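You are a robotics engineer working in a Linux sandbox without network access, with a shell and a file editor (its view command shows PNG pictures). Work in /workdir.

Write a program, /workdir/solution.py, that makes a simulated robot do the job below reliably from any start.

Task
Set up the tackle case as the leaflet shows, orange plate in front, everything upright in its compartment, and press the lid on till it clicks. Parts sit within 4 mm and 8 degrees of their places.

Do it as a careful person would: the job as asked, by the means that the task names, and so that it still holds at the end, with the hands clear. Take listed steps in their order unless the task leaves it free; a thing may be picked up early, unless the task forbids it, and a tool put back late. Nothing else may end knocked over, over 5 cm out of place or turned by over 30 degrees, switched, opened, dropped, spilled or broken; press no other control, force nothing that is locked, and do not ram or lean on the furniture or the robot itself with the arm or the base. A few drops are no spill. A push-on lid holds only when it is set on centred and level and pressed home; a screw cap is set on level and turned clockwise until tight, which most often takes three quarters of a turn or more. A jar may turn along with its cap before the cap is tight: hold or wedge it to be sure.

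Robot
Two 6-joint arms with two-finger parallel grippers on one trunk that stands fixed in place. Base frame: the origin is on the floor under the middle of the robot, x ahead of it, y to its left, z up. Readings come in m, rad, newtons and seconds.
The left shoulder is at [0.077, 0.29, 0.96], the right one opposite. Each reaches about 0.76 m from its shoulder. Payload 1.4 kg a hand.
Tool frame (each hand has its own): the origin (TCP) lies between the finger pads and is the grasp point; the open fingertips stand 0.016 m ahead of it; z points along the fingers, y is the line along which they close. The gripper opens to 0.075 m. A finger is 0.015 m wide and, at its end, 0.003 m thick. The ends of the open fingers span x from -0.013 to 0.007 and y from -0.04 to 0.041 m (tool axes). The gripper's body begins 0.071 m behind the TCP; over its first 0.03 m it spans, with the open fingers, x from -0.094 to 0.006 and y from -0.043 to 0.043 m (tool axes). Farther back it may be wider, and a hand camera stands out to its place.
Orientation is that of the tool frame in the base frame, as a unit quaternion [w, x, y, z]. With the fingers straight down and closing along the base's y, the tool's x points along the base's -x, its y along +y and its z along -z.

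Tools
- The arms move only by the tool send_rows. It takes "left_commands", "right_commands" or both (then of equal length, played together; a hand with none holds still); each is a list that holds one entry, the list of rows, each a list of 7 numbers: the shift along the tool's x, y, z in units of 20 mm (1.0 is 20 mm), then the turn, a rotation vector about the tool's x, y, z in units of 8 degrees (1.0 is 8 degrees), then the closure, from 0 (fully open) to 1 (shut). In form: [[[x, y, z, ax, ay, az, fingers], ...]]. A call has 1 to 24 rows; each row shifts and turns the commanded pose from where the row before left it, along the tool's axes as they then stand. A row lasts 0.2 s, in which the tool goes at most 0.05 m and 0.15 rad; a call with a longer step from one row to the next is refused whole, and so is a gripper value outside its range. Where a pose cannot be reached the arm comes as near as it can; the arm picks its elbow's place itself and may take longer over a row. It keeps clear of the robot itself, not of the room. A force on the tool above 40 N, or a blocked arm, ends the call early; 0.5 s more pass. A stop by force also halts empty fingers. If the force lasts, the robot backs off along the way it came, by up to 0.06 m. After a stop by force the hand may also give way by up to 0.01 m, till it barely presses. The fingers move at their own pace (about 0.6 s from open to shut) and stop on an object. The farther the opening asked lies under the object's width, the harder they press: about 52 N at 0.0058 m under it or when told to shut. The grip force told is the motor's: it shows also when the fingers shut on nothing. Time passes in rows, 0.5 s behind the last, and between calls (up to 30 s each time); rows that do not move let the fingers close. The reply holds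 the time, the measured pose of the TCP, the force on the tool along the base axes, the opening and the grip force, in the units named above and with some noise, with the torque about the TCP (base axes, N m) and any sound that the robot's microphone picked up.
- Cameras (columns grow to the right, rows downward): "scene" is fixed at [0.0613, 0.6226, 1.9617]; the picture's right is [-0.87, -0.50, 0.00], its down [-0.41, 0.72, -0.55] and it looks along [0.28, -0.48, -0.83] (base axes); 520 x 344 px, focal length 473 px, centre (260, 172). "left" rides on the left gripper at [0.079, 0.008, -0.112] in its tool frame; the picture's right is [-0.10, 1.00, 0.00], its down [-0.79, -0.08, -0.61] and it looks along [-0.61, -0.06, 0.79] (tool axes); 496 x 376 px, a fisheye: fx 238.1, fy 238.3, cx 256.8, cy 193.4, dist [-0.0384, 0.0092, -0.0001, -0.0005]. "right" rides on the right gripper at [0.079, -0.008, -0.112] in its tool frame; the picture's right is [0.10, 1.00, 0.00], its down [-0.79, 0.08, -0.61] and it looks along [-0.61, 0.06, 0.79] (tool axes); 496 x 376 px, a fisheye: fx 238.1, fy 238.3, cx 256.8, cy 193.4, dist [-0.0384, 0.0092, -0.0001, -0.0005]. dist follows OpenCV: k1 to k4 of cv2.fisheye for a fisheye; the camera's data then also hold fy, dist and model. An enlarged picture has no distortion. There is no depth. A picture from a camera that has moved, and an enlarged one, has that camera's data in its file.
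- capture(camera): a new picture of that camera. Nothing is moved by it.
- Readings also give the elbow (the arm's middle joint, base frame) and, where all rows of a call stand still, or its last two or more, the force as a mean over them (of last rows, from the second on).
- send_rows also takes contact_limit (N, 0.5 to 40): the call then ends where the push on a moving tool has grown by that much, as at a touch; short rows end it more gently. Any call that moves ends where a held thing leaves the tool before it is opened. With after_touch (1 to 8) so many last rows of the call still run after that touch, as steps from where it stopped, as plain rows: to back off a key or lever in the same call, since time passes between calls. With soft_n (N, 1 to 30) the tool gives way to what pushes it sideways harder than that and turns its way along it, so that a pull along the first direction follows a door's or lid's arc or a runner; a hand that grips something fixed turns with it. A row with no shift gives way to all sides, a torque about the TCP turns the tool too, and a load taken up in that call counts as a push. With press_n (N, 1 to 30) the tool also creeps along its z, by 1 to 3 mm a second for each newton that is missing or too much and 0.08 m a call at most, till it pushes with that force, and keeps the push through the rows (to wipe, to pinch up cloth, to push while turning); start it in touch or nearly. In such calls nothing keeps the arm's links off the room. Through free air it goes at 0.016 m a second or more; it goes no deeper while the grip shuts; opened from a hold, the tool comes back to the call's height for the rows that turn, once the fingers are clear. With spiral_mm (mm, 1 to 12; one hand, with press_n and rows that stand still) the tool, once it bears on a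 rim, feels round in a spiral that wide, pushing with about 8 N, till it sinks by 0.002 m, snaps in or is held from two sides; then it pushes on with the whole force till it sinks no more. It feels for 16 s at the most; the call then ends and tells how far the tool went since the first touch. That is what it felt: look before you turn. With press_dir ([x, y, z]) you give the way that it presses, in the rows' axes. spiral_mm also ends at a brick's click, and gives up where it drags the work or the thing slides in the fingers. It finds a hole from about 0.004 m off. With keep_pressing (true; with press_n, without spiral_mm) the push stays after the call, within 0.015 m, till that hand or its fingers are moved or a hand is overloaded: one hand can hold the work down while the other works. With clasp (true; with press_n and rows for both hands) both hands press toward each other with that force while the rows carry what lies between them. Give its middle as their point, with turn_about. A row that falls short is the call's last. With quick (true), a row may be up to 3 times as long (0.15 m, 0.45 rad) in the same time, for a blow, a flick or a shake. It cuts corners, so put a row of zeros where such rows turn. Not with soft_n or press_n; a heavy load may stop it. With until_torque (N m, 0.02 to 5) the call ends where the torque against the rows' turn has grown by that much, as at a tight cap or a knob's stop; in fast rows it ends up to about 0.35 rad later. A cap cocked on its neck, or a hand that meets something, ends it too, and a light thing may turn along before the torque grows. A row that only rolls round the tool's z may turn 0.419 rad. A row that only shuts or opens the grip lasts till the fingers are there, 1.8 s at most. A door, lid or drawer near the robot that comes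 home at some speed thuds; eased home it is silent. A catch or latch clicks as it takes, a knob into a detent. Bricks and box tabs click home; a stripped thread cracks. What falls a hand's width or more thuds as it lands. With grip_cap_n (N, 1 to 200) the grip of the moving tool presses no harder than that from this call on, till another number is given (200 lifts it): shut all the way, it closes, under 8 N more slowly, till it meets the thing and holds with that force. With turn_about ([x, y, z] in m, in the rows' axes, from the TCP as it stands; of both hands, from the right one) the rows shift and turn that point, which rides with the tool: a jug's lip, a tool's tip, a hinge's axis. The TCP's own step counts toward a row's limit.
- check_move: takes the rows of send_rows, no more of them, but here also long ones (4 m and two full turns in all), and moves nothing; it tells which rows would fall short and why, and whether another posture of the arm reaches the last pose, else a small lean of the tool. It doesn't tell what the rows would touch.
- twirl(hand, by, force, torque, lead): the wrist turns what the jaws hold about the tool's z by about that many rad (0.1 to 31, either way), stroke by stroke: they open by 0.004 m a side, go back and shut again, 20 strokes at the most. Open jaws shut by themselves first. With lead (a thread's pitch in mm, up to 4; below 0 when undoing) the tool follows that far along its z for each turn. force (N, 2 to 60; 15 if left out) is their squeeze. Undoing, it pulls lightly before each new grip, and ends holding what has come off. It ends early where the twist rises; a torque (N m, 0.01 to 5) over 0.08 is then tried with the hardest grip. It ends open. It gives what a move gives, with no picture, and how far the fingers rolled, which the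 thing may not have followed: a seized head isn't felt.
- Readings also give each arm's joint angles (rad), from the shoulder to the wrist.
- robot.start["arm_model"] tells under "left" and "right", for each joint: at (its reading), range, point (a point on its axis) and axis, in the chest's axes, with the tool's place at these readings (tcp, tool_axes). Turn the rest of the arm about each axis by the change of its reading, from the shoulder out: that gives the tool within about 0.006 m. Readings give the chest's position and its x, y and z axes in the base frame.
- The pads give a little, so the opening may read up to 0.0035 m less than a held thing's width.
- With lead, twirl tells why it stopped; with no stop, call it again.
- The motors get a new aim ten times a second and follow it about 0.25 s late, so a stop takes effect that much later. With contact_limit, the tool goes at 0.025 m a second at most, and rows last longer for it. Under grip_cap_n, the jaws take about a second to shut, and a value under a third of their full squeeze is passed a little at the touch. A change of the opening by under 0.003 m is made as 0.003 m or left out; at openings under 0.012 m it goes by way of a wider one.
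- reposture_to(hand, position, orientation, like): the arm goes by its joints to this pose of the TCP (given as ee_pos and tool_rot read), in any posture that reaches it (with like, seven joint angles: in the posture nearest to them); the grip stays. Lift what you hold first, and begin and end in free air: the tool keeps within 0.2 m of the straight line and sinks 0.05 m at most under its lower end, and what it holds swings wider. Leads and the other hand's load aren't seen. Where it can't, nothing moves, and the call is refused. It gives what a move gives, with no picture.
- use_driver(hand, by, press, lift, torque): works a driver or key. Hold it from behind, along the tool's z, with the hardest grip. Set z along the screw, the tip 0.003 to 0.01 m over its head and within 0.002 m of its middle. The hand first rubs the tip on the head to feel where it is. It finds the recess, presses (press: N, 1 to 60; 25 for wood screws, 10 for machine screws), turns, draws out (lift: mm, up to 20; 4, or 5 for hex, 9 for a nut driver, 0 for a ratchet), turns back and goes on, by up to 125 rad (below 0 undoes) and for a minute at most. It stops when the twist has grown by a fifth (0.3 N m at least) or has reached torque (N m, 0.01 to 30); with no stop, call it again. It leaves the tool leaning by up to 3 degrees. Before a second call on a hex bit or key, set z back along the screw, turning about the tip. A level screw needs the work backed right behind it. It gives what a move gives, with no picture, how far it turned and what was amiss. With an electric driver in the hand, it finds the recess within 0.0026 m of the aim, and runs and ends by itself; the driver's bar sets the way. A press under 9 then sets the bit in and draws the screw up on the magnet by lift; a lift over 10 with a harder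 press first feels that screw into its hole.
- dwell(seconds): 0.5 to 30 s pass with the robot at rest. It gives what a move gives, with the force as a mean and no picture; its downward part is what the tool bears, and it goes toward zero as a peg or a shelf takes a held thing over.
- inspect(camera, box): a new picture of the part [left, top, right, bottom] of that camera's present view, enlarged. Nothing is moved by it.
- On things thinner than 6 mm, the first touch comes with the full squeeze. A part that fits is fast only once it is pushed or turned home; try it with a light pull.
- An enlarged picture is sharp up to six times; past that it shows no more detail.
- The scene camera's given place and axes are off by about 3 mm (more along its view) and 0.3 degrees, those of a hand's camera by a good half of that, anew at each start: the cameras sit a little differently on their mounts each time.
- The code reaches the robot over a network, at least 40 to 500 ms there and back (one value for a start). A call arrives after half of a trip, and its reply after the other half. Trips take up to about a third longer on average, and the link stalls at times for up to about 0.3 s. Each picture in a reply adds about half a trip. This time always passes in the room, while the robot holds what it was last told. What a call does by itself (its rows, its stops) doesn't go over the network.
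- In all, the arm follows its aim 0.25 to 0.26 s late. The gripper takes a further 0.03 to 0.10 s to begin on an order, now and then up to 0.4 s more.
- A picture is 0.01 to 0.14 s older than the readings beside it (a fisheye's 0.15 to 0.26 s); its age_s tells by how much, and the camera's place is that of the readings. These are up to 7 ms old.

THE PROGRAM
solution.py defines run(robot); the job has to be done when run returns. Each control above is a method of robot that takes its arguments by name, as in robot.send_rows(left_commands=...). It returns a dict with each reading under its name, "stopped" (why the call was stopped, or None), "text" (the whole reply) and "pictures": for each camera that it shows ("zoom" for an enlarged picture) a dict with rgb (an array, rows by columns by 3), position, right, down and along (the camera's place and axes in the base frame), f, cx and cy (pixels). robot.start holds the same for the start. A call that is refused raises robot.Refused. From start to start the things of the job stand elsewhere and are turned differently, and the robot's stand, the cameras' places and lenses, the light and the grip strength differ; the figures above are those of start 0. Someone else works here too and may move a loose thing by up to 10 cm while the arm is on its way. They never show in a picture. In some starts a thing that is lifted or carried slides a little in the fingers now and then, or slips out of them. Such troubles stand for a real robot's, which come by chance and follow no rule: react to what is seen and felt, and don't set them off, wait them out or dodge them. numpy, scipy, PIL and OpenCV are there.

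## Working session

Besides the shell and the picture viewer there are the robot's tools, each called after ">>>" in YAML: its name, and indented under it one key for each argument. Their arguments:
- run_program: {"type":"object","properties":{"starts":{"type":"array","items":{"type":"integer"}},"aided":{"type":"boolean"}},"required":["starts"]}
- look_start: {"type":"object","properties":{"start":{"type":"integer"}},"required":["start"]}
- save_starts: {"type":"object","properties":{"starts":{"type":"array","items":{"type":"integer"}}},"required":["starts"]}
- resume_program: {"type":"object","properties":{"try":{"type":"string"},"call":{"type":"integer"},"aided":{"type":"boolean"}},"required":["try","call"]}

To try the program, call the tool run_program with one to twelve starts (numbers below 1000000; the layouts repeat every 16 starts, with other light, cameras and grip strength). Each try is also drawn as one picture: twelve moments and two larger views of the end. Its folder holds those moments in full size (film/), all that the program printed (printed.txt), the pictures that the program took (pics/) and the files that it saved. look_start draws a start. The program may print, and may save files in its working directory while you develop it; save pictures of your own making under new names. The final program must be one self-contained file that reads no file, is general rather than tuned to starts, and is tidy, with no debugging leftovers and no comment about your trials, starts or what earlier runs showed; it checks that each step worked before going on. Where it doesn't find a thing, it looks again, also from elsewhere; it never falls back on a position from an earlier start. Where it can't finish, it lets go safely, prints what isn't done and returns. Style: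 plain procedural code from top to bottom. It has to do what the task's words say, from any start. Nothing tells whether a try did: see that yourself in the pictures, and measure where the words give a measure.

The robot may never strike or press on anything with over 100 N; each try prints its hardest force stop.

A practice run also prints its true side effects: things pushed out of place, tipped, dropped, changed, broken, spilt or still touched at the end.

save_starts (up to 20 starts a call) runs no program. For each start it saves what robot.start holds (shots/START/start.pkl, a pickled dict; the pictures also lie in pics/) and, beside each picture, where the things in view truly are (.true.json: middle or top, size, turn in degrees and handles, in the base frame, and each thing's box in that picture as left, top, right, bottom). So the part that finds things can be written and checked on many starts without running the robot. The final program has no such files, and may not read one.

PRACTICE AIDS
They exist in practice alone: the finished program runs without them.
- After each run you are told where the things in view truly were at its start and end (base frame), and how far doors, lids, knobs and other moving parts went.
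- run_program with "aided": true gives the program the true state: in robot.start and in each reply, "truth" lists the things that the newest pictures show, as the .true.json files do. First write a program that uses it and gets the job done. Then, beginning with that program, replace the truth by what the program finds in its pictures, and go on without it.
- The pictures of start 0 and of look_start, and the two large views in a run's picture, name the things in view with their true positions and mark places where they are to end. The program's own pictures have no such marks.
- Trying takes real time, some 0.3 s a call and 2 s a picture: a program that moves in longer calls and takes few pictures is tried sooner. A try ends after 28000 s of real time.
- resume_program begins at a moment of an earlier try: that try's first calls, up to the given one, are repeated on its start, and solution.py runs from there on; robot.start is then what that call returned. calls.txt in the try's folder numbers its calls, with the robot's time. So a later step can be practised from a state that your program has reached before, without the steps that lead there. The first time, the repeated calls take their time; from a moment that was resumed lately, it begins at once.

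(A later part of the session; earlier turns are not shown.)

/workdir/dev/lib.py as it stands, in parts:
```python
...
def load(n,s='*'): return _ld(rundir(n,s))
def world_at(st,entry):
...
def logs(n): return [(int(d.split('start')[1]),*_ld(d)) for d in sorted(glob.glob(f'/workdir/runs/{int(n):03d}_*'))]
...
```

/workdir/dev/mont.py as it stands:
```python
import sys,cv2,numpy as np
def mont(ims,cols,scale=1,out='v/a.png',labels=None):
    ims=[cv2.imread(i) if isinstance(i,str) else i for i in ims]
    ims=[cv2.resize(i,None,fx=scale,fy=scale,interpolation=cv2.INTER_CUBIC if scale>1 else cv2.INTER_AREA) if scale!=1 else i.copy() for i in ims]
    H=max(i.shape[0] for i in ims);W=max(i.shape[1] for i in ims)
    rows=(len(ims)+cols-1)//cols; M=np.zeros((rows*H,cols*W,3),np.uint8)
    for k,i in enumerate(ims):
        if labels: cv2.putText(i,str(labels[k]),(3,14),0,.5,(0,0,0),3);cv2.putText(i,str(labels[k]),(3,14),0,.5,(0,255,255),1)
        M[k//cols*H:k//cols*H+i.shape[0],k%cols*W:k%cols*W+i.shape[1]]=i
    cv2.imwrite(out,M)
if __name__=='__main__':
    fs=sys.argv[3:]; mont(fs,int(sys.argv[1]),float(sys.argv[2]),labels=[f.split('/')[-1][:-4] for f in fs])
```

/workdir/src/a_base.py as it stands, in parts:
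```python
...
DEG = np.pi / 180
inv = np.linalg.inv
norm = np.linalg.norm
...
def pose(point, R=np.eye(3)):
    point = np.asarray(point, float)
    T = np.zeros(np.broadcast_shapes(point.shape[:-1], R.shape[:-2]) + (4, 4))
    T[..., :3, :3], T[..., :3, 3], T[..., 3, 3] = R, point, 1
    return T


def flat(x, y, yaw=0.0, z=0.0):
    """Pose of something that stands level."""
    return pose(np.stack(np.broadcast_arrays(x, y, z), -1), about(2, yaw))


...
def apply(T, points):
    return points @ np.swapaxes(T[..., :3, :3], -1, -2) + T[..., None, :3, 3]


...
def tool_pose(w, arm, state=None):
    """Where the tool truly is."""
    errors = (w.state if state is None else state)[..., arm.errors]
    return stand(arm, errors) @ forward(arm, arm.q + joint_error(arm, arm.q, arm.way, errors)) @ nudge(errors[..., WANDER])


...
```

>>> run_program:
  starts: [0,5,6,8,9,11]
  aided: true

```text
start 0: the program ran to its end; ended at 733 s after 422 calls; force stops 0; side effects: none; picture: runs/031_start0/film.png
truly, at the start (base frame, m): tackle case middle [0.569, -0.122, 0.761], turned -84.0 degrees; divider middle [0.369, -0.329, 0.766], turned -89.0 degrees; divider middle [0.37, -0.365, 0.766], turned -89.0 degrees; divider middle [0.37, -0.401, 0.766], turned -89.0 degrees; divider middle [0.371, -0.437, 0.766], turned -89.0 degrees; divider middle [0.371, -0.473, 0.766], turned -89.0 degrees; divider middle [0.372, -0.509, 0.766], turned -89.0 degrees; gold jigging lure middle [0.381, 0.325, 0.748], turned 135.0 degrees; teal jigging lure middle [0.329, -0.002, 0.748], turned -88.0 degrees; green bait pot middle [0.472, 0.097, 0.752], turned 74.0 degrees; blue line spool middle [0.506, 0.224, 0.749], turned 178.0 degrees; blue line spool middle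 [0.414, -0.159, 0.749], turned -84.0 degrees; black bait pot middle [0.435, 0.166, 0.752], turned -60.0 degrees; red bobber middle [0.326, -0.161, 0.757], turned -110.0 degrees; yellow bobber middle [0.612, 0.193, 0.757], turned 51.0 degrees; pink depth weight middle [0.636, 0.101, 0.755], turned 165.0 degrees
truly, at the end (base frame, m): tackle case middle [0.447, -0.094, 0.774], turned -107.0 degrees; divider middle [0.37, -0.142, 0.772], turned -107.0 degrees; divider middle [0.39, -0.076, 0.777], turned -107.0 degrees; divider middle [0.428, -0.16, 0.77], turned -107.0 degrees; divider middle [0.401, -0.031, 0.764], turned -82.0 degrees; divider middle [0.506, -0.113, 0.773], turned -107.0 degrees; divider middle [0.469, -0.029, 0.78], turned -107.0 degrees; gold jigging lure middle [0.516, -0.065, 0.766], turned -111.0 degrees; teal jigging lure middle [0.329, -0.002, 0.748], turned -88.0 degrees; green bait pot middle [0.425, 0.047, 0.752], turned 88.0 degrees; blue line spool middle [0.506, 0.224, 0.749], turned 178.0 degrees; blue line spool middle [0.392, 0.073, 0.749], turned -54.0 degrees; black bait pot middle [0.435, 0.166, 0.752], turned -60.0 degrees; red bobber middle [0.293, -0.164, 0.753], turned -60.0 degrees; yellow bobber middle [0.612, 0.193, 0.757], turned 51.0 degrees; pink depth weight middle [0.636, 0.101, 0.755], turned 165.0 degrees
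Not done: the gold lure could not be put in its place

start 5: the program ran to its end; ended at 1680 s after 880 calls; force stops 0; side effects: none; picture: runs/031_start5/film.png
truly, at the start (base frame, m): tackle case middle [0.55, -0.027, 0.761], turned -93.0 degrees; divider middle [0.37, -0.3, 0.766], turned -90.0 degrees; divider middle [0.37, -0.336, 0.766], turned -90.0 degrees; divider middle [0.37, -0.372, 0.766], turned -90.0 degrees; divider middle [0.37, -0.408, 0.766], turned -90.0 degrees; divider middle [0.37, -0.444, 0.766], turned -90.0 degrees; divider middle [0.37, -0.48, 0.766], turned -90.0 degrees; gold jigging lure middle [0.732, 0.192, 0.748], turned 174.0 degrees; teal jigging lure middle [0.373, 0.132, 0.748], turned -150.0 degrees; green bait pot middle [0.4, 0.018, 0.752], turned -116.0 degrees; blue line spool middle [0.43, 0.358, 0.749], turned -168.0 degrees; blue line spool middle [0.362, -0.198, 0.749], turned -180.0 degrees; black bait pot middle [0.519, 0.335, 0.752], turned -29.0 degrees; red bobber middle [0.308, -0.36, 0.757], turned 5.0 degrees; yellow bobber middle [0.551, 0.241, 0.757], turned -88.0 degrees; pink depth weight middle [0.607, 0.185, 0.755], turned 61.0 degrees
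truly, at the end (base frame, m): tackle case middle [0.452, -0.102, 0.761], turned -93.0 degrees; divider middle [0.396, -0.031, 0.762], turned -93.0 degrees; divider middle [0.392, -0.099, 0.762], turned -93.0 degrees; divider middle [0.385, -0.202, 0.745], turned 161.0 degrees; divider middle [0.45, -0.17, 0.762], turned -93.0 degrees; divider middle [0.457, -0.034, 0.762], turned -93.0 degrees; divider middle [0.515, -0.106, 0.762], turned -93.0 degrees; gold jigging lure middle [0.517, -0.039, 0.752], turned -92.0 degrees; teal jigging lure middle [0.51, -0.176, 0.752], turned -89.0 degrees; green bait pot middle [0.458, 0.001, 0.756], turned -89.0 degrees; blue line spool middle [0.451, -0.134, 0.753], turned 173.0 degrees; blue line spool middle [0.455, -0.07, 0.753], turned 162.0 degrees; black bait pot middle [0.446, -0.206, 0.756], turned -107.0 degrees; red bobber middle [0.396, 0.003, 0.761], turned 92.0 degrees; yellow bobber middle [0.393, -0.064, 0.761], turned -91.0 degrees; pink depth weight middle [0.39, -0.132, 0.759], turned 73.0 degrees

start 6: the program ran to its end; ended at 728 s after 489 calls; force stops 0; side effects: none; picture: runs/031_start6/film.png
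truly, at the start (base frame, m): tackle case middle [0.544, -0.104, 0.761], turned -90.0 degrees; divider middle [0.345, -0.329, 0.766], turned -84.0 degrees; divider middle [0.348, -0.365, 0.766], turned -84.0 degrees; divider middle [0.352, -0.401, 0.766], turned -84.0 degrees; divider middle [0.356, -0.437, 0.766], turned -84.0 degrees; divider middle [0.359, -0.472, 0.766], turned -84.0 degrees; divider middle [0.363, -0.508, 0.766], turned -84.0 degrees; gold jigging lure middle [0.581, 0.333, 0.748], turned 44.0 degrees; teal jigging lure middle [0.399, -0.065, 0.748], turned 83.0 degrees; green bait pot middle [0.59, 0.155, 0.752], turned -113.0 degrees; blue line spool middle [0.414, 0.18, 0.749], turned 137.0 degrees; blue line spool middle [0.31, -0.238, 0.749], turned 169.0 degrees; black bait pot middle [0.406, -0.179, 0.752], turned -73.0 degrees; red bobber middle [0.366, 0.11, 0.757], turned -96.0 degrees; yellow bobber middle [0.393, 0.042, 0.757], turned -89.0 degrees; pink depth weight middle [0.734, 0.142, 0.755], turned -55.0 degrees
truly, at the end (base frame, m): tackle case middle [0.472, -0.163, 0.761], turned -92.0 degrees; divider middle [0.41, -0.23, 0.762], turned -92.0 degrees; divider middle [0.413, -0.161, 0.762], turned -92.0 degrees; divider middle [0.415, -0.093, 0.762], turned -92.0 degrees; divider middle [0.471, -0.232, 0.762], turned -92.0 degrees; divider middle [0.535, -0.165, 0.762], turned -92.0 degrees; divider middle [0.476, -0.095, 0.762], turned -92.0 degrees; gold jigging lure middle [0.536, -0.096, 0.752], turned -91.0 degrees; teal jigging lure middle [0.544, -0.234, 0.755], turned -98.0 degrees; green bait pot middle [0.59, 0.155, 0.752], turned -113.0 degrees; blue line spool middle [0.414, 0.18, 0.749], turned 137.0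 degrees; blue line spool middle [0.31, -0.238, 0.749], turned 169.0 degrees; black bait pot middle [0.3, -0.139, 0.752], turned -133.0 degrees; red bobber middle [0.366, 0.11, 0.757], turned -96.0 degrees; yellow bobber middle [0.393, 0.042, 0.757], turned -89.0 degrees; pink depth weight middle [0.734, 0.142, 0.755], turned -55.0 degrees
Not done: the teal lure could not be put in its place

start 8: the program ran to its end; ended at 1040 s after 601 calls; force stops 0; side effects: none; picture: runs/031_start8/film.png
truly, at the start (base frame, m): tackle case middle [0.574, 0.047, 0.761], turned -86.0 degrees; divider middle [0.423, -0.224, 0.766], turned -90.0 degrees; divider middle [0.423, -0.26, 0.766], turned -90.0 degrees; divider middle [0.422, -0.296, 0.766], turned -90.0 degrees; divider middle [0.422, -0.332, 0.766], turned -90.0 degrees; divider middle [0.422, -0.368, 0.766], turned -90.0 degrees; divider middle [0.422, -0.404, 0.766], turned -90.0 degrees; gold jigging lure middle [0.726, 0.476, 0.748], turned 139.0 degrees; teal jigging lure middle [0.387, 0.245, 0.748], turned 72.0 degrees; green bait pot middle [0.42, 0.076, 0.752], turned 112.0 degrees; blue line spool middle [0.699, 0.288, 0.749], turned 148.0 degrees; blue line spool middle [0.422, -0.069, 0.749], turned 157.0 degrees; black bait pot middle [0.503, 0.402, 0.752], turned -4.0 degrees; red bobber middle [0.445, -0.162, 0.757], turned -60.0 degrees; yellow bobber middle [0.427, 0.367, 0.757], turned -153.0 degrees; pink depth weight middle [0.716, 0.153, 0.755], turned 18.0 degrees
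truly, at the end (base frame, m): tackle case middle [0.618, 0.293, 0.774], turned 0.0 degrees; divider middle [0.618, 0.355, 0.777], turned 0.0 degrees; divider middle [0.687, 0.234, 0.768], turned 0.0 degrees; divider middle [0.55, 0.294, 0.781], turned 0.0 degrees; divider middle [0.619, 0.233, 0.774], turned 1.0 degrees; divider middle [0.551, 0.233, 0.779], turned 0.0 degrees; divider middle [0.687, 0.295, 0.77], turned 0.0 degrees; gold jigging lure middle [0.522, 0.336, 0.777], turned 5.0 degrees; teal jigging lure middle [0.387, 0.245, 0.748], turned 72.0 degrees; green bait pot middle [0.393, 0.463, 0.752], turned 157.0 degrees; blue line spool middle [0.724, 0.411, 0.749], turned 127.0 degrees; blue line spool middle [0.402, -0.498, 0.749], turned 97.0 degrees; black bait pot middle [0.523, 0.397, 0.753], turned -4.0 degrees; red bobber middle [0.48, -0.167, 0.757], turned -77.0 degrees; yellow bobber middle [0.427, 0.367, 0.757], turned -153.0 degrees; pink depth weight middle [0.716, 0.153, 0.755], turned 18.0 degrees
Not done: no gold lure was found

start 9: the program ran to its end; ended at 896 s after 516 calls; force stops 0; side effects: none; picture: runs/031_start9/film.png
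truly, at the start (base frame, m): tackle case middle [0.563, -0.063, 0.761], turned 98.0 degrees; divider middle [0.428, -0.272, 0.766], turned -94.0 degrees; divider middle [0.425, -0.308, 0.766], turned -94.0 degrees; divider middle [0.422, -0.344, 0.766], turned -94.0 degrees; divider middle [0.42, -0.38, 0.766], turned -94.0 degrees; divider middle [0.417, -0.416, 0.766], turned -94.0 degrees; divider middle [0.414, -0.452, 0.766], turned -94.0 degrees; gold jigging lure middle [0.729, 0.24, 0.748], turned -27.0 degrees; teal jigging lure middle [0.612, 0.133, 0.748], turned 178.0 degrees; green bait pot middle [0.581, 0.321, 0.752], turned 98.0 degrees; blue line spool middle [0.444, 0.367, 0.749], turned 95.0 degrees; blue line spool middle [0.387, -0.121, 0.749], turned 88.0 degrees; black bait pot middle [0.595, 0.201, 0.752], turned 66.0 degrees; red bobber middle [0.384, -0.008, 0.757], turned 1.0 degrees; yellow bobber middle [0.503, 0.212, 0.757], turned 87.0 degrees; pink depth weight middle [0.453, 0.144, 0.755], turned 19.0 degrees
truly, at the end (base frame, m): tackle case middle [0.427, -0.065, 0.761], turned -90.0 degrees; divider middle [0.489, -0.065, 0.762], turned -90.0 degrees; divider middle [0.367, -0.133, 0.762], turned -90.0 degrees; divider middle [0.428, 0.003, 0.762], turned -90.0 degrees; divider middle [0.367, 0.004, 0.762], turned -90.0 degrees; divider middle [0.428, -0.134, 0.762], turned -90.0 degrees; divider middle [0.367, -0.065, 0.762], turned -90.0 degrees; gold jigging lure middle [0.487, 0.001, 0.752], turned -90.0 degrees; teal jigging lure middle [0.612, 0.133, 0.748], turned 178.0 degrees; green bait pot middle [0.581, 0.321, 0.752], turned 98.0 degrees; blue line spool middle [0.444, 0.367, 0.749], turned 95.0 degrees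; black bait pot middle [0.595, 0.201, 0.752], turned 66.0 degrees; red bobber middle [0.372, 0.309, 0.757], turned 46.0 degrees; yellow bobber middle [0.503, 0.212, 0.757], turned 87.0 degrees; pink depth weight middle [0.444, 0.153, 0.755], turned -6.0 degrees; purple depth weight middle [0.407, 0.234, 0.755], turned 124.0 degrees
Not done: the teal lure could not be put in its place

start 11: the program ran to its end; ended at 662 s after 413 calls; force stops 0; side effects: none; picture: runs/031_start11/film.png
truly, at the start (base frame, m): tackle case middle [0.545, -0.062, 0.761], turned -88.0 degrees; divider middle [0.341, -0.348, 0.766], turned -77.0 degrees; divider middle [0.349, -0.383, 0.766], turned -77.0 degrees; divider middle [0.358, -0.418, 0.766], turned -77.0 degrees; divider middle [0.366, -0.453, 0.766], turned -77.0 degrees; divider middle [0.375, -0.488, 0.766], turned -77.0 degrees; divider middle [0.383, -0.523, 0.766], turned -77.0 degrees; gold jigging lure middle [0.336, -0.022, 0.748], turned -79.0 degrees; teal jigging lure middle [0.354, 0.104, 0.748], turned -1.0 degrees; green bait pot middle [0.486, -0.274, 0.752], turned 0.0 degrees; blue line spool middle [0.384, 0.232, 0.749], turned -10.0 degrees; blue line spool middle [0.316, -0.175, 0.749], turned 78.0 degrees; black bait pot middle [0.615, 0.146, 0.752], turned 119.0 degrees; red bobber middle [0.413, -0.25, 0.757], turned -20.0 degrees; yellow bobber middle [0.414, 0.353, 0.757], turned -155.0 degrees; pink depth weight middle [0.394, -0.139, 0.755], turned -16.0 degrees
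truly, at the end (base frame, m): tackle case middle [0.455, -0.083, 0.761], turned -91.0 degrees; divider middle [0.394, -0.15, 0.762], turned -91.0 degrees; divider middle [0.396, -0.082, 0.762], turned -92.0 degrees; divider middle [0.397, -0.013, 0.762], turned -91.0 degrees; divider middle [0.459, -0.014, 0.762], turned -92.0 degrees; divider middle [0.518, -0.084, 0.762], turned -91.0 degrees; divider middle [0.455, -0.151, 0.762], turned -92.0 degrees; gold jigging lure middle [0.527, -0.004, 0.755], turned -92.0 degrees; teal jigging lure middle [0.354, 0.104, 0.748], turned -1.0 degrees; green bait pot middle [0.486, -0.274, 0.752], turned 0.0 degrees; blue line spool middle [0.384, 0.232, 0.749], turned -10.0 degrees; blue line spool middle [0.316, -0.175, 0.749], turned 78.0 degrees; black bait pot middle [0.615, 0.146, 0.752], turned 119.0 degrees; red bobber middle [0.413, -0.25, 0.757], turned -20.0 degrees; pink depth weight middle [0.299, -0.081, 0.755], turned -1.0 degrees; purple depth weight middle [0.449, 0.135, 0.755], turned -147.0 degrees
Not done: the gold lure could not be put in its place
```

```bash
cd /workdir; for s in 0 6; do echo == $s; awk '/pack gold/{f=1} f' runs/031_start$s/notes.txt | head -48 | cut -c1-130; done
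```

```text
== 0
320 pack gold lure right [0.409 0.309] 6.3
326 measure 1 0.73 0.5
329 measure 0.84 0.49 0.4
332 sunk [ -4.8   0.3  -0.1  -1.6 -10.7  -0.2]
333 width 0.0208
339 measure 0.82 0.33 0.4
339 grip [ 0.8 -0.4  1.7  2.1 -0.7 16.2]
345 laid [ 0.2 -1.2  1.4 -4.4  1.7  3.6]
348 open 0.026 0.0214
349 up [-4.7  0.2 -3.2]
350 up [-14.4   1.2 -10.2]
353 measure 0.91 0.36 0.41
353 in place gold lure [ -2.8  -0.1   0.6   0.    0.  -26.1] [-3.7  0.  -2.2  0. ]
356 measure 0.99 0.87 0.89
356 in place gold lure [ -4.1   0.3  -0.4   0.   -0.  -35.9] [-3.7  0.  -2.2  0. ]
358 pack gold lure right [ 0.544 -0.083] 1.8
362 measure 0.8 0.83 0.9
365 measure 0.93 0.8 0.59
368 sunk [-0.7 -0.5 -0.9 -3.1 -2.6 -5. ]
369 width 0.0202
375 measure 0.89 0.58 0.8
375 grip [ 0.7 -0.2  0.1  2.5 -2.4  7.1]
381 laid [ 0.6 -0.8 -0.7 -5.3 -1.3 -0.6]
384 open 0.036 0.0307
385 up [-0.048  0.488 -0.722]
386 up [-1.7  1.7 -6.6]
392 measure 0.1 0.85 0.4
397 measure 0.1 0.86 0.4
401 pack gold lure right [ 0.522 -0.06 ] 4.3
405 measure 0.77 0.69 0.94
405 pack gold lure right [ 0.518 -0.042] 6.6
409 measure 0.72 0.83 0.98
412 measure 0.8 0.7 0.95
412 pack gold lure right [ 0.514 -0.059] 5.3
417 measure 0.77 0.71 0.94
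417 pack gold lure right [ 0.518 -0.044] 13.2
421 measure 0.44 0.54 0.4
== 6
323 pack gold lure left [0.583 0.331] 5.5
329 measure 0.97 0.77 0.9
332 measure 0.88 0.69 0.37
335 sunk [ -3.1  -2.6   0.8   6.8  -7.8 -11.5]
336 width 0.0192
342 measure 0.6 0.42 0.36
342 grip [ 1.3  0.2  0.6 -2.4 -1.1 -6.8]
348 laid [-0.1 -0.   1.7 -1.1  0.2 -0.6]
349 open 0.028 0.0268
350 up [-1.3  0.4 -0.7]
351 up [-5.4 -1.5 -5.3]
354 measure 0.83 0.36 0.69
354 in place gold lure [ 5.5 -1.2  1.7  0.  -0.   6.9] [11.8 -1.  -0.   0. ]
359 measure 0.99 0.87 0.3
367 pack gold lure right [ 0.539 -0.097] 3.1
371 measure 0.92 0.77 0.53
374 measure 0.94 0.67 0.78
377 sunk [-0.4 -0.3 -0.8 -1.7 -0.2  1.4]
378 width 0.0208
383 measure 0.91 0.57 0.8
383 grip [ 0.6  0.  -0.8 -3.   1.5  2.2]
389 laid [ 0.   0.7 -0.3 -3.4  3.2  3.1]
390 open 0.032 0.0316
391 up [-0.3  0.2 -1.2]
392 up [ -7.7  -2.5 -18.9]
395 measure 0.91 0.83 0.41
395 in place gold lure [ 0.776  0.008 -0.249  0.     0.    -0.662] [-0.2 -0.1  0.   0. ]
395 CK 395
395 pack teal lure right [ 0.32 -0.02] 0.3
399 measure 0.92 0.85 0.98
402 measure 0.94 0.83 0.98
405 sunk [ 4.1  1.1  0.8 -6.2 12.7  0.9]
406 width 0.0208
412 measure 0.96 0.61 0.93
412 grip [ 0.6  0.  -0.2  0.7 -0.   3.8]
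418 laid [-0.2 -0.5  0.5 -0.2 -0.   3.7]
421 open 0.036 0.0308
422 up [-0.38  -0.45  -0.447]
423 up [-1.7 -2.4 -3.3]
430 measure 0.35 0.86 0.4
433 measure 0.2 0.85 0.21
435 pack teal lure right [ 0.546 -0.234] 7.4
439 measure 0.24 0.87 0.64
442 pack teal lure right [ 0.547 -0.235] 5.5
447 measure 0.37 0.87 0.74
450 pack teal lure right [ 0.547 -0.235] 5.4
455 measure 0.3 0.87 0.75
458 pack teal lure right [ 0.547 -0.235] 5.3
```

```bash
cd /workdir; awk '/pack gold/{f=1} f' runs/031_start9/notes.txt | head -40 | cut -c1-130; echo; grep -v -e measure -e ' up ' runs/031_start5/notes.txt | awk '/pack divider/{n++} n>=6 && n<=7' | head -24 | cut -c1-130;  grep -e 'in place' -e STOP -e TEXT -e ' lid' runs/031_start5/notes.txt | cut -c1-130
```

```text
409 pack gold lure left [0.72  0.242] 5.1
415 measure 0.89 0.79 0.91
418 measure 0.9 0.74 0.59
421 sunk [-1.7  0.1  0.3  1.3  0.9  3.4]
422 width 0.0205
427 measure 0.76 0.45 0.38
427 grip [ -2.7   0.3  -0.   -1.3   0.5 -15.9]
433 laid [-0.2 -0.2  0.5  0.7 -3.1 -3.6]
434 open 0.028 0.0273
435 up [-4.5  0.7 -3.4]
436 up [-11.4  -0.2  -9.9]
439 measure 0.88 0.45 0.83
439 in place gold lure [ 0.3 -2.1  0.2 -0.   0.  22.5] [ 2.1 -2.  -0.1  0. ]
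442 measure 0.87 0.88 0.96
442 in place gold lure [ 1.9 -2.3 -0.4 -0.  -0.   0.1] [ 2.1 -2.  -0.1  0. ]
442 CK 442
442 pack teal lure right [0.606 0.134] 12.6
449 measure 1 0.81 0.97
452 measure 0.91 0.36 0.45
455 sunk [-27.1   4.1 -17.   -5.6  -7.5   5.3]
460 pack teal lure right [0.605 0.134] 13.3
466 measure 0.96 0.68 0.77
469 measure 0.92 0.7 0.7
472 sunk [-29.1   0.7 -13.4  -7.2 -23.6 -10.1]
477 pack teal lure right [0.606 0.134] 12.7
483 measure 1 0.22 0.76
486 pack teal lure right [0.608 0.136] 15.3
490 measure 0.97 0.67 0.72
493 measure 0.86 0.69 0.64
496 sunk [-29.    3.2 -14.5 -13.1 -29.4  -2.6]
501 pack teal lure right [0.606 0.134] 14
507 measure 0.93 0.71 0.77
510 measure 0.9 0.71 0.72
513 sunk [-20.5   0.9 -14.9  -3.8   6.5 -23.6]

243 pack divider right [ 0.358 -0.295] 0.2
253 sunk [ 0.1 -0.   0.5  6.7  2.3  1.1]
254 width 0.0014
263 watched [ 1.2 -0.  -0.8 -0.  -3.4  0. ]
266 slot [  0.1  -0.1  33.4  -4.9 -53.5  -0.4]
267 slot [ -0.3   0.4  31.9  -3.2 -51.4  -0.6]
268 slot [ -0.4   0.5  23.    0.1 -10.6 -10.3]
270 depth 0.0381
271 open 0.016 0.0164
276 seated 1 0
276 CK 276
276 pack divider right [ 0.356 -0.331] 0.2
286 sunk [ 0.7  0.1 -0.2  3.6  5.1 -2.4]
287 width 0.0014
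296 watched [ 1.3 -0.  -0.5 -0.  -5.   0. ]
299 slot [  0.2  -0.2  33.6  -0.4 -54.9   0.7]
300 slot [ -0.5   0.1  32.3   0.4 -50.9   1.4]
301 slot [ -0.3   0.3  23.   -0.8 -10.6  -5.1]
303 depth 0.03848
304 open 0.016 0.0164
309 seated 1 0
309 CK 309
405 in place gold lure [ 2.4  0.   0.2  0.   0.  28.2] [3.6 0.1 1.1 0. ]
411 in place gold lure [ 2.7 -0.4 -0.5 -0.  -0.  18.3] [3.6 0.1 1.1 0. ]
448 in place teal lure [  1.4   2.5  -0.    0.   -0.  141.3] [-0.   0.1  5.5  0. ]
451 in place teal lure [  1.1   2.9  -0.3   0.   -0.  145.4] [-0.   0.1  5.5  0. ]
493 in place teal lure [ 1.5 -0.7 -0.6  0.   0.  88.7] [-0.5 -2.3  2.8  0. ]
496 in place teal lure [ 1.6 -0.3 -0.3 -0.  -0.  78.4] [-0.5 -2.3  2.8  0. ]
525 in place green pot [-0.075  0.099 -0.083 -0.     0.     0.   ] [ 4.3  4.4 -0.   0. ]
555 in place spool [-0.131  0.134 -0.243  0.     0.    -0.   ] [2.4 4.5 0.  0. ]
585 in place spool [-0.557  0.43  -0.342 -0.     0.    -0.   ] [-0.9  4.7  0.   0. ]
664 in place black pot [-1.1 -0.8 -0.5  0.  -0.  -0. ] [-4.8  3.1 -0.   0. ]
696 in place red bobber [-2.1 -1.4 -0.1  0.  -0.  -0. ] [2.2 5.7 0.  0. ]
701 in place red bobber [-2.1 -0.9 -0.   0.  -0.  -0. ] [2.2 6.6 0.  0. ]
729 in place yellow bobber [-1.3  0.8  0.2 -0.  -0.  -0. ] [ 1.1  7.8 -0.   0. ]
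768 in place pink weight [-1.1  1.3 -0.4 -0.   0.   0. ] [-0.9  8.2  0.   0. ]
800 in place purple weight [ 1.2 -6.2  1.4  0.  -0.   0. ] [-1.1 77.4  0.   0. ]
805 in place purple weight [ 0.9 -5.5  0.  -0.  -0.   0. ] [-1.1 77.4  0.   0. ]
844 in place purple weight [-0.576  0.51  -0.229  0.     0.    -0.   ] [-0.9 77.3  0.   0. ]
844 pack lid right [ 0.572 -0.544] 1.1
871 lid [ -1.1   1.6  -0.8   5.9   4.4 -12.9]
871 TEXT heard: snap
```

```bash
cd /workdir; cat > dev/q2.py <<'EOF'
from lib import *
# q2.py run start name : prints changes in the truth of things with that name
st,log=load(sys.argv[1],sys.argv[2]); prev=None; lo=int(sys.argv[4]) if len(sys.argv)>4 else 0; hi=int(sys.argv[5]) if len(sys.argv)>5 else 9999
for i,e in enumerate(log):
    if 'truth' not in e[2] or not lo<=i<=hi: continue
    C=[t for t in e[2]['truth'] if 'case' in t['name']]
    if not C: continue
    C=flat(*C[0]['centre'][:2],(C[0]['yaw']+90)*DEG)@pose([.0015,0,0])
    cur=sorted((tuple((apply(inv(C),np.array([t['centre']]))[0]*1000-[0,0,740]).round().astype(int).tolist()),round(t['tilt'])) for t in e[2]['truth'] if sys.argv[3] in t['name'])
    new=[c for c in cur if prev is None or not any(norm(np.subtract(c[0],p[0]))<2.5 and abs(c[1]-p[1])<4 for p in prev)]
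    if new: print(i+1,e[0],new)
    prev=cur
EOF
python3 dev/q2.py 31 5 divider 300 | head -20; sed -n '/^300 /,/^460 /p' runs/031_start5/notes.txt | grep -e pack -e aside -e open -e str | cut -c1-100
```

```text
301 send_rows [((-85, -276, 26), 0), ((-62, 0, 45), 1), ((-62, 68, 22), 0), ((-1, 69, 22), 0), ((1, -68, 22), 0), ((61, 1, 22), 0)]
302 send_rows [((-61, 0, 22), 0)]
321 send_rows [((-85, -276, 79), 0)]
322 send_rows [((-56, -69, 81), 3)]
325 send_rows [((-56, -68, 75), 3)]
326 send_rows [((-57, -68, 68), 3)]
330 send_rows [((-62, -68, 68), 3)]
331 send_rows [((-61, -69, 64), 3)]
332 send_rows [((-62, -69, 55), 3)]
334 send_rows [((-61, -69, 45), 0)]
335 send_rows [((-61, -68, 22), 0)]
358 inspect [((1, -68, 22), 0)]
443 send_rows [((-62, 0, 26), 2), ((-61, -69, 27), 2), ((-1, 68, 25), 2), ((0, -68, 29), 2), ((62, 0, 28), 2)]
444 send_rows [((-63, -103, 5), 90), ((-62, 0, 22), 0), ((-1, 68, 22), 0), ((0, -69, 22), 0), ((61, 0, 22), 0)]
715 capture [((0, -68, 22), 0)]
754 capture [((1, -68, 22), 0)]
304 open 0.016 0.0164
309 pack divider right [ 0.355 -0.367] 0.2
337 open 0.016 0.0164
342 aside gold lure left [0.725 0.194] [0.411 0.49 ] 3 -0.2564
365 open 0.04 0.0399
373 pack gold lure left [0.413 0.484] 2.6
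400 open 0.032 0.0304
411 pack teal lure right [0.366 0.133] 0.7
441 open 0.036 0.0336
453 pack teal lure right [ 0.506 -0.174] 5.2
```

```bash
cd /workdir; cat > dev/q3.py <<'EOF'
from lib import *
# q3.py run start i0 i1 : joints, aims and replies
st,log=load(sys.argv[1],sys.argv[2])
for i in range(int(sys.argv[3]),int(sys.argv[4])):
    e=log[i]; h=int('right_commands' in e[1] or e[1].get('hand')=='right' or e[1].get('camera')=='right')
    if e[0] in('capture','inspect'): print(i+1,e[0],'LR'[h]); continue
    w=world_at(st,log[min(i+1,len(log)-1)]); a=w.arms[h]; T=tool_pose(w,a)
    extra=[l for l in e[2]['text'].split('\n') if not l.startswith(('left_','right_','time','chest'))]
    print(i+1,e[0][:4],'LR'[h],'q',a.q.round(2),'aim-q',((a.aim-a.q)*1000).round().astype(int),'tcp',(T[:3,3]*1000).round().astype(int),'F',np.round(e[2][a.hand+'_ft_force']).astype(int),'w',round(a.width*1000,1),' '.join(extra)[:150])
EOF
python3 dev/q3.py 31 9 442 456
```

```text
443 send L q [-0.09  0.08  1.87  0.9  -0.02  0.06] aim-q [529 -87 -61 219  64 260] tcp [364 278 203] F [ 5 -1  2] w 27.6 left joints allow a turn about the tool's z of: [2.094, -2.269]
444 send L q [ 0.44 -0.02  1.82  1.12  0.04  0.32] aim-q [  4   4 -11   8   4   5] tcp [300 420 238] F [-3 -2 -1] w 27.6 left joints allow a turn about the tool's z of: [1.745, -2.443]
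445 send R q [0.63 0.67 1.54 0.18 0.28 0.2 ] aim-q [  94  596 -822    0 -103  -59] tcp [520 -20 117] F [-5 -4  1] w 16.4 right joints allow a turn about the tool's z of: [1.92, -2.269]
446 send R q [0.71 1.28 0.67 0.21 0.19 0.15] aim-q [  0 -13  10  -6  -3  -2] tcp [602 127  76] F [-7 -6  1] w 16.4 right joints allow a turn about the tool's z of: [1.92, -2.094]
447 send R q [0.71 1.29 0.62 0.22 0.19 0.15] aim-q [  2 -22  51 -21  -5  -1] tcp [605 130  85] F [-10  -9   0] w 54.3 right joints allow a turn about the tool's z of: [1.92, -2.094]
448 capture R
449 inspect R
450 send R q [0.72 1.33 0.68 0.14 0.21 0.16] aim-q [ 10 -17  86 -77  -4  19] tcp [601 131  51] F [6 4 4] w 54.3 right joints allow a turn about the tool's z of: [1.92, -2.269]
451 send R q [0.72 1.32 0.7  0.12 0.21 0.15] aim-q [  9 -12  74 -66  -3  20] tcp [601 131  51] F [6 4 6] w 54.3 right joints allow a turn about the tool's z of: [1.92, -2.269]
452 inspect R
453 send R q [0.72 1.32 0.7  0.12 0.15 0.13] aim-q [ -8  53  62 -92   7 -12] tcp [597 138  50] F [-1  0  7] w 54.3 right joints allow a turn about the tool's z of: [1.92, -2.094]
454 send R q [0.72 1.33 0.7  0.11 0.15 0.13] aim-q [  -9   72   67 -108    6  -13] tcp [597 138  48] F [-4 -2 12] w 54.3 right joints allow a turn about the tool's z of: [1.92, -2.094]
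455 send R q [0.72 1.33 0.7  0.11 0.15 0.13] aim-q [ -6 -52  21  28  -8  -3] tcp [597 138  47] F [-9 -6 15] w 54.3 right joints allow a turn about the tool's z of: [1.92, -2.094]
456 send R q [0.71 1.32 0.67 0.17 0.15 0.13] aim-q [-1170 -1338  1222   883  -179  -392] tcp [596 136  54] F [ 6  5 -2] w 54.3 right joints allow a turn about the tool's z of: [1.92, -2.094]
```

```bash
cd /workdir; cat > dev/q4.py <<'EOF'
from lib import *
out=[]
for s,st,log in logs(sys.argv[1]):
    for i in range(2,len(log)-1):
        e=log[i]
        if e[0]!='send_rows' or 'grip_cap_n' in e[1]: continue
        hand='right' if 'right_commands' in e[1] else 'left'; rows=np.array(e[1][hand+'_commands'][0]); h=int(hand=='right')
        if len(rows)==2 and rows[0,6]!=log[i-1][3]['arms'][h]['closure']:
            j=max(k for k in range(i) if hand+'_ee_pos' in log[k][2])
            d=(np.array(e[2][hand+'_ee_pos'])-log[j][2][hand+'_ee_pos'])*1000
            out.append([s,i+1,log[i-1][3]['arms'][h]['closure']==1,*d,norm(rows[0,:3])*20,e[3]['arms'][h]['q'][2],e[2][hand+'_ee_pos'][2]-.74])
out=np.array(out); 
for rel in(0,1):
    o=out[out[:,2]==rel]; print(rel,len(o),'lateral pct',np.percentile(norm(o[:,3:5],axis=1),[50,75,90,100]),'z',np.percentile(o[:,5],[0,10,50,90,100]),'cmd',np.percentile(o[:,6],[50,90]))
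print(out[norm(out[:,3:6],axis=1)>2.5].round(2))
EOF
python3 dev/q4.py 31; grep -h -A2 ' open 0.0[3-7]' runs/031_start*/notes.txt | grep ' up ' | awk 'NR%2==0' | cut -c1-50 | head -40 | paste - - - 
```

```text
0 94 lateral pct [0.803 1.118 1.732 6.185] z [-4.2  -0.77  0.2   1.07  9.8 ] cmd [4.222 8.375]
1 83 lateral pct [ 0.762  1.118  1.467 13.809] z [-0.8 -0.3  0.3  1.1  4. ] cmd [5.163 8.603]
[[ 11.   395.     0.     5.7    2.4    9.8   12.45   0.45   0.1 ]
 [  5.   873.     1.    -2.4    1.2   -0.6    0.     1.78   0.06]
 [  6.   437.     0.     1.2    0.4    3.6    6.55   0.82   0.08]
 [  8.   168.     1.     3.3   -1.1    3.4   10.04   1.69   0.04]
 [  8.   205.     1.     1.8    1.8    4.     6.94   0.89   0.05]
 [  8.   314.     0.    -2.2    1.2   -1.6    3.9    2.1    0.08]
 [  8.   381.     0.    -1.1   -0.4   -2.6    5.45   0.77   0.07]
 [  8.   523.     1.     3.7    1.3    2.4    4.45   0.97   0.03]
 [  8.   554.     1.    13.8    0.5    0.2   31.82   1.65   0.04]
 [  9.    70.     0.     1.6   -1.3    2.9    6.81   1.     0.09]
 [  9.   447.     0.     4.5    1.6    8.7   13.08   0.67   0.1 ]
 [  9.   464.     0.     1.9    0.8   -2.4    8.25   0.5    0.08]
 [  9.   481.     0.     1.6    0.8   -3.4   13.45   0.8    0.07]
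 [  9.   488.     0.     0.9   -0.1   -4.2    3.01   0.6    0.07]]
76 up [ -4.2   0.3 -16.9]	318 up [ -6.4  -2.3 -18.2]	386 up [-1.7  1.7 -6.6]
94 up [ -8.1   0.7 -19.1]	372 up [-1.4  2.  -4.8]	90 up [ -7.4  -0.  -18.9]
116 up [ -5.5   0.2 -17.9]	367 up [-14.4   0.5 -12.3]	402 up [ -9.    0.6 -15. ]
443 up [ -1.    5.2 -10.2]	490 up [ -6.4  -0.7 -17.5]	522 up [ -5.5  -0.  -15.5]
552 up [ -7.1   0.6 -16.2]	582 up [-13.1  -2.1 -19.3]	609 up [ -5.8  -0.2 -17.9]
661 up [-13.3   1.4 -15.4]	693 up [ -2.8   0.3 -15.6]	726 up [ -5.6  -0.8 -14.5]
765 up [ -7.9  -0.3 -16.8]	797 up [-13.2   1.1 -14.3]	841 up [ -8.9   0.6 -18.3]
875 up [-7.1 -8.   0.9]	76 up [ -5.7   3.4 -19.4]	103 up [ -6.   -0.1 -17.5]
392 up [ -7.7  -2.5 -18.9]	423 up [-1.7 -2.4 -3.3]	75 up [ -4.6   0.1 -17.4]
101 up [ -5.7   0.7 -17.9]	128 up [ -7.    0.3 -16.3]	155 up [ -6.2   0.8 -17.6]
403 up [-16.2  -0.4 -11.4]	461 up [-0.3 -3.2 -8. ]	525 up [-5.1 -2.2 -8.3]
556 up [-6.4 -0.3 -3.2]	91 up [-10.6   0.  -18.6]	117 up [ -8.2   0.3 -19.4]
175 up [ -6.8  -0.  -17.2]		
```

```bash
cd /workdir; python3 dev/q4.py 30 | head -12
```

```text
0 76 lateral pct [0.308 0.99  1.571 3.448] z [-4.5  -0.75  0.    0.3   1.1 ] cmd [0. 0.]
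1 77 lateral pct [0.671 1.3   2.471 5.778] z [-2.   -0.84  0.1   0.74  4.3 ] cmd [0. 0.]
[[  0.    79.     0.    -1.7   -0.2   -2.7    0.     0.94   0.08]
 [  0.   203.     1.    -2.     0.1   -1.6    0.     1.79   0.04]
 [  0.   526.     1.     1.8    1.9    0.6    0.     1.73   0.02]
 [  2.   148.     1.    -3.4   -1.5    0.9    0.     2.21   0.02]
 [  2.   155.     0.    -3.3    1.    -4.5    0.     0.73   0.08]
 [  2.   176.     0.     0.4   -2.7   -0.5    0.     1.11   0.08]
 [  2.   456.     1.    -2.6    0.3   -0.6    0.     0.78   0.03]
 [  2.   796.     1.    -0.9    0.2    4.3    0.     1.09   0.07]
 [  3.   114.     1.     3.3    1.6    1.1    0.     1.99   0.02]
 [  3.   152.     1.    -3.9    0.    -0.1    0.     1.72   0.04]
```

```bash
cd /workdir; cat > dev/q5.py <<'EOF'
from lib import *
out=[]
for s,st,log in logs(sys.argv[1]):
    for i in range(2,len(log)-1):
        e=log[i]
        if e[0]!='send_rows' or 'grip_cap_n' in e[1]: continue
        hand='right' if 'right_commands' in e[1] else 'left'; rows=np.array(e[1][hand+'_commands'][0]); h=int(hand=='right')
        prev=log[i-1][3]['arms'][h]['closure']
        if len(rows)==2 and rows[0,6]!=prev:
            out.append([s,i+1,prev==1,(1-rows[0,6])*75,e[2][hand+'_gripper_width']*1000-(1-rows[0,6])*75,e[2][hand+'_finger_force'],(1-prev)*75])
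out=np.array(out); 
for rel in(0,1):
    o=out[out[:,2]==rel]; print(rel,len(o),np.percentile(o[:,4],[0,10,25,50,75,90,100]),np.percentile(o[:,5],[0,10,50,90,100]))
print(out[np.abs(out[:,4])>.7].round(1))
EOF
python3 dev/q5.py 31
```

```text
0 94 [-1.7   -1.6   -1.5    0.     0.4    1.989 32.2  ] [0.  0.  0.1 0.1 0.2]
1 83 [-5.3 -0.7 -0.2  0.2  0.4  0.5  0.5] [0.  0.  0.1 0.1 0.3]
[[  0.   80.    0.   20.   16.2   0.   64. ]
 [  0.   95.    0.   18.    1.8   0.1  20. ]
 [  0.  130.    0.   18.   -1.7   0.   16. ]
 [  0.  163.    0.   18.   -1.7   0.1  16. ]
 [  0.  196.    0.   18.   -1.7   0.1  16. ]
 [  0.  229.    0.   18.   -1.7   0.1  16. ]
 [  0.  262.    0.   18.   -1.7   0.1  16. ]
 [  0.  346.    1.   26.   -4.9   0.    0. ]
 [  0.  382.    1.   36.   -5.3   0.1   0. ]
 [ 11.  139.    0.   18.    1.6   0.1  20. ]
 [ 11.  174.    0.   18.   -1.5   0.1  16. ]
 [ 11.  208.    0.   18.   -1.5   0.1  16. ]
 [ 11.  241.    0.   18.   -1.5   0.   16. ]
 [ 11.  274.    0.   18.   -1.5   0.   16. ]
 [ 11.  307.    0.   18.   -1.5   0.1  16. ]
 [ 11.  368.    1.   36.   -3.2   0.1   0. ]
 [  5.  120.    0.   20.   32.2   0.1  64. ]
 [  5.  136.    0.   18.    1.6   0.1  20. ]
 [  5.  175.    0.   18.   -1.6   0.1  16. ]
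 [  5.  208.    0.   18.   -1.6   0.1  16. ]
 [  5.  245.    0.   18.   -1.6   0.   16. ]
 [  5.  278.    0.   18.   -1.6   0.2  16. ]
 [  5.  311.    0.   18.   -1.6   0.1  16. ]
 [  5.  377.    0.   38.   -1.3   0.   40. ]
 [  5.  400.    1.   32.   -1.6   0.1   0. ]
 [  5.  439.    1.   36.   -2.4   0.1   0. ]
 [  5.  666.    0.   43.    1.8   0.1  45. ]
 [  5.  770.    0.   42.   -1.1   0.   44. ]
 [  5.  795.    1.   36.   -0.7   0.1   0. ]
 [  5.  814.    0.   36.    0.7   0.1  37. ]
 [  5.  846.    0.   33.2   2.1   0.1  44. ]
 [  6.   81.    0.   38.    6.8   0.2  57. ]
 [  6.  107.    0.   20.    1.6   0.1  40. ]
 [  6.  121.    0.   18.    1.6   0.   20. ]
 [  6.  160.    0.   18.   -1.6   0.2  16. ]
 [  6.  193.    0.   18.   -1.6   0.   16. ]
 [  6.  226.    0.   18.   -1.6   0.   16. ]
 [  6.  259.    0.   18.   -1.6   0.   16. ]
 [  6.  292.    0.   18.   -1.6   0.   16. ]
 [  6.  349.    1.   28.   -1.2   0.1   0. ]
 [  6.  419.    1.   36.   -5.2   0.1   0. ]
 [  8.  106.    0.   43.    8.9   0.1  64. ]
 [  8.  133.    0.   42.    3.3   0.   57. ]
 [  8.  159.    0.   20.    3.4   0.1  44. ]
 [  8.  176.    0.   18.   11.7   0.   45. ]
 [  8.  213.    0.   18.   -1.5   0.1  16. ]
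 [  8.  247.    0.   18.   -1.5   0.   16. ]
 [  8.  280.    0.   18.   -1.5   0.1  16. ]
 [  8.  314.    0.   18.   -1.5   0.1  16. ]
 [  8.  347.    0.   18.   -1.5   0.2  16. ]
 [  8.  457.    1.   36.   -4.5   0.1   0. ]
 [  9.   95.    0.   43.    6.3   0.1  64. ]
 [  9.  211.    0.   18.    1.8   0.1  20. ]
 [  9.  246.    0.   18.   -1.6   0.1  16. ]
 [  9.  278.    0.   18.   -1.6   0.1  16. ]
 [  9.  311.    0.   18.   -1.6   0.   16. ]
 [  9.  345.    0.   18.   -1.6   0.   16. ]
 [  9.  378.    0.   18.   -1.6   0.1  16. ]
 [  9.  412.    0.   44.7   4.4   0.   64. ]
 [  9.  488.    0.   44.7   1.4   0.   54.1]]
```

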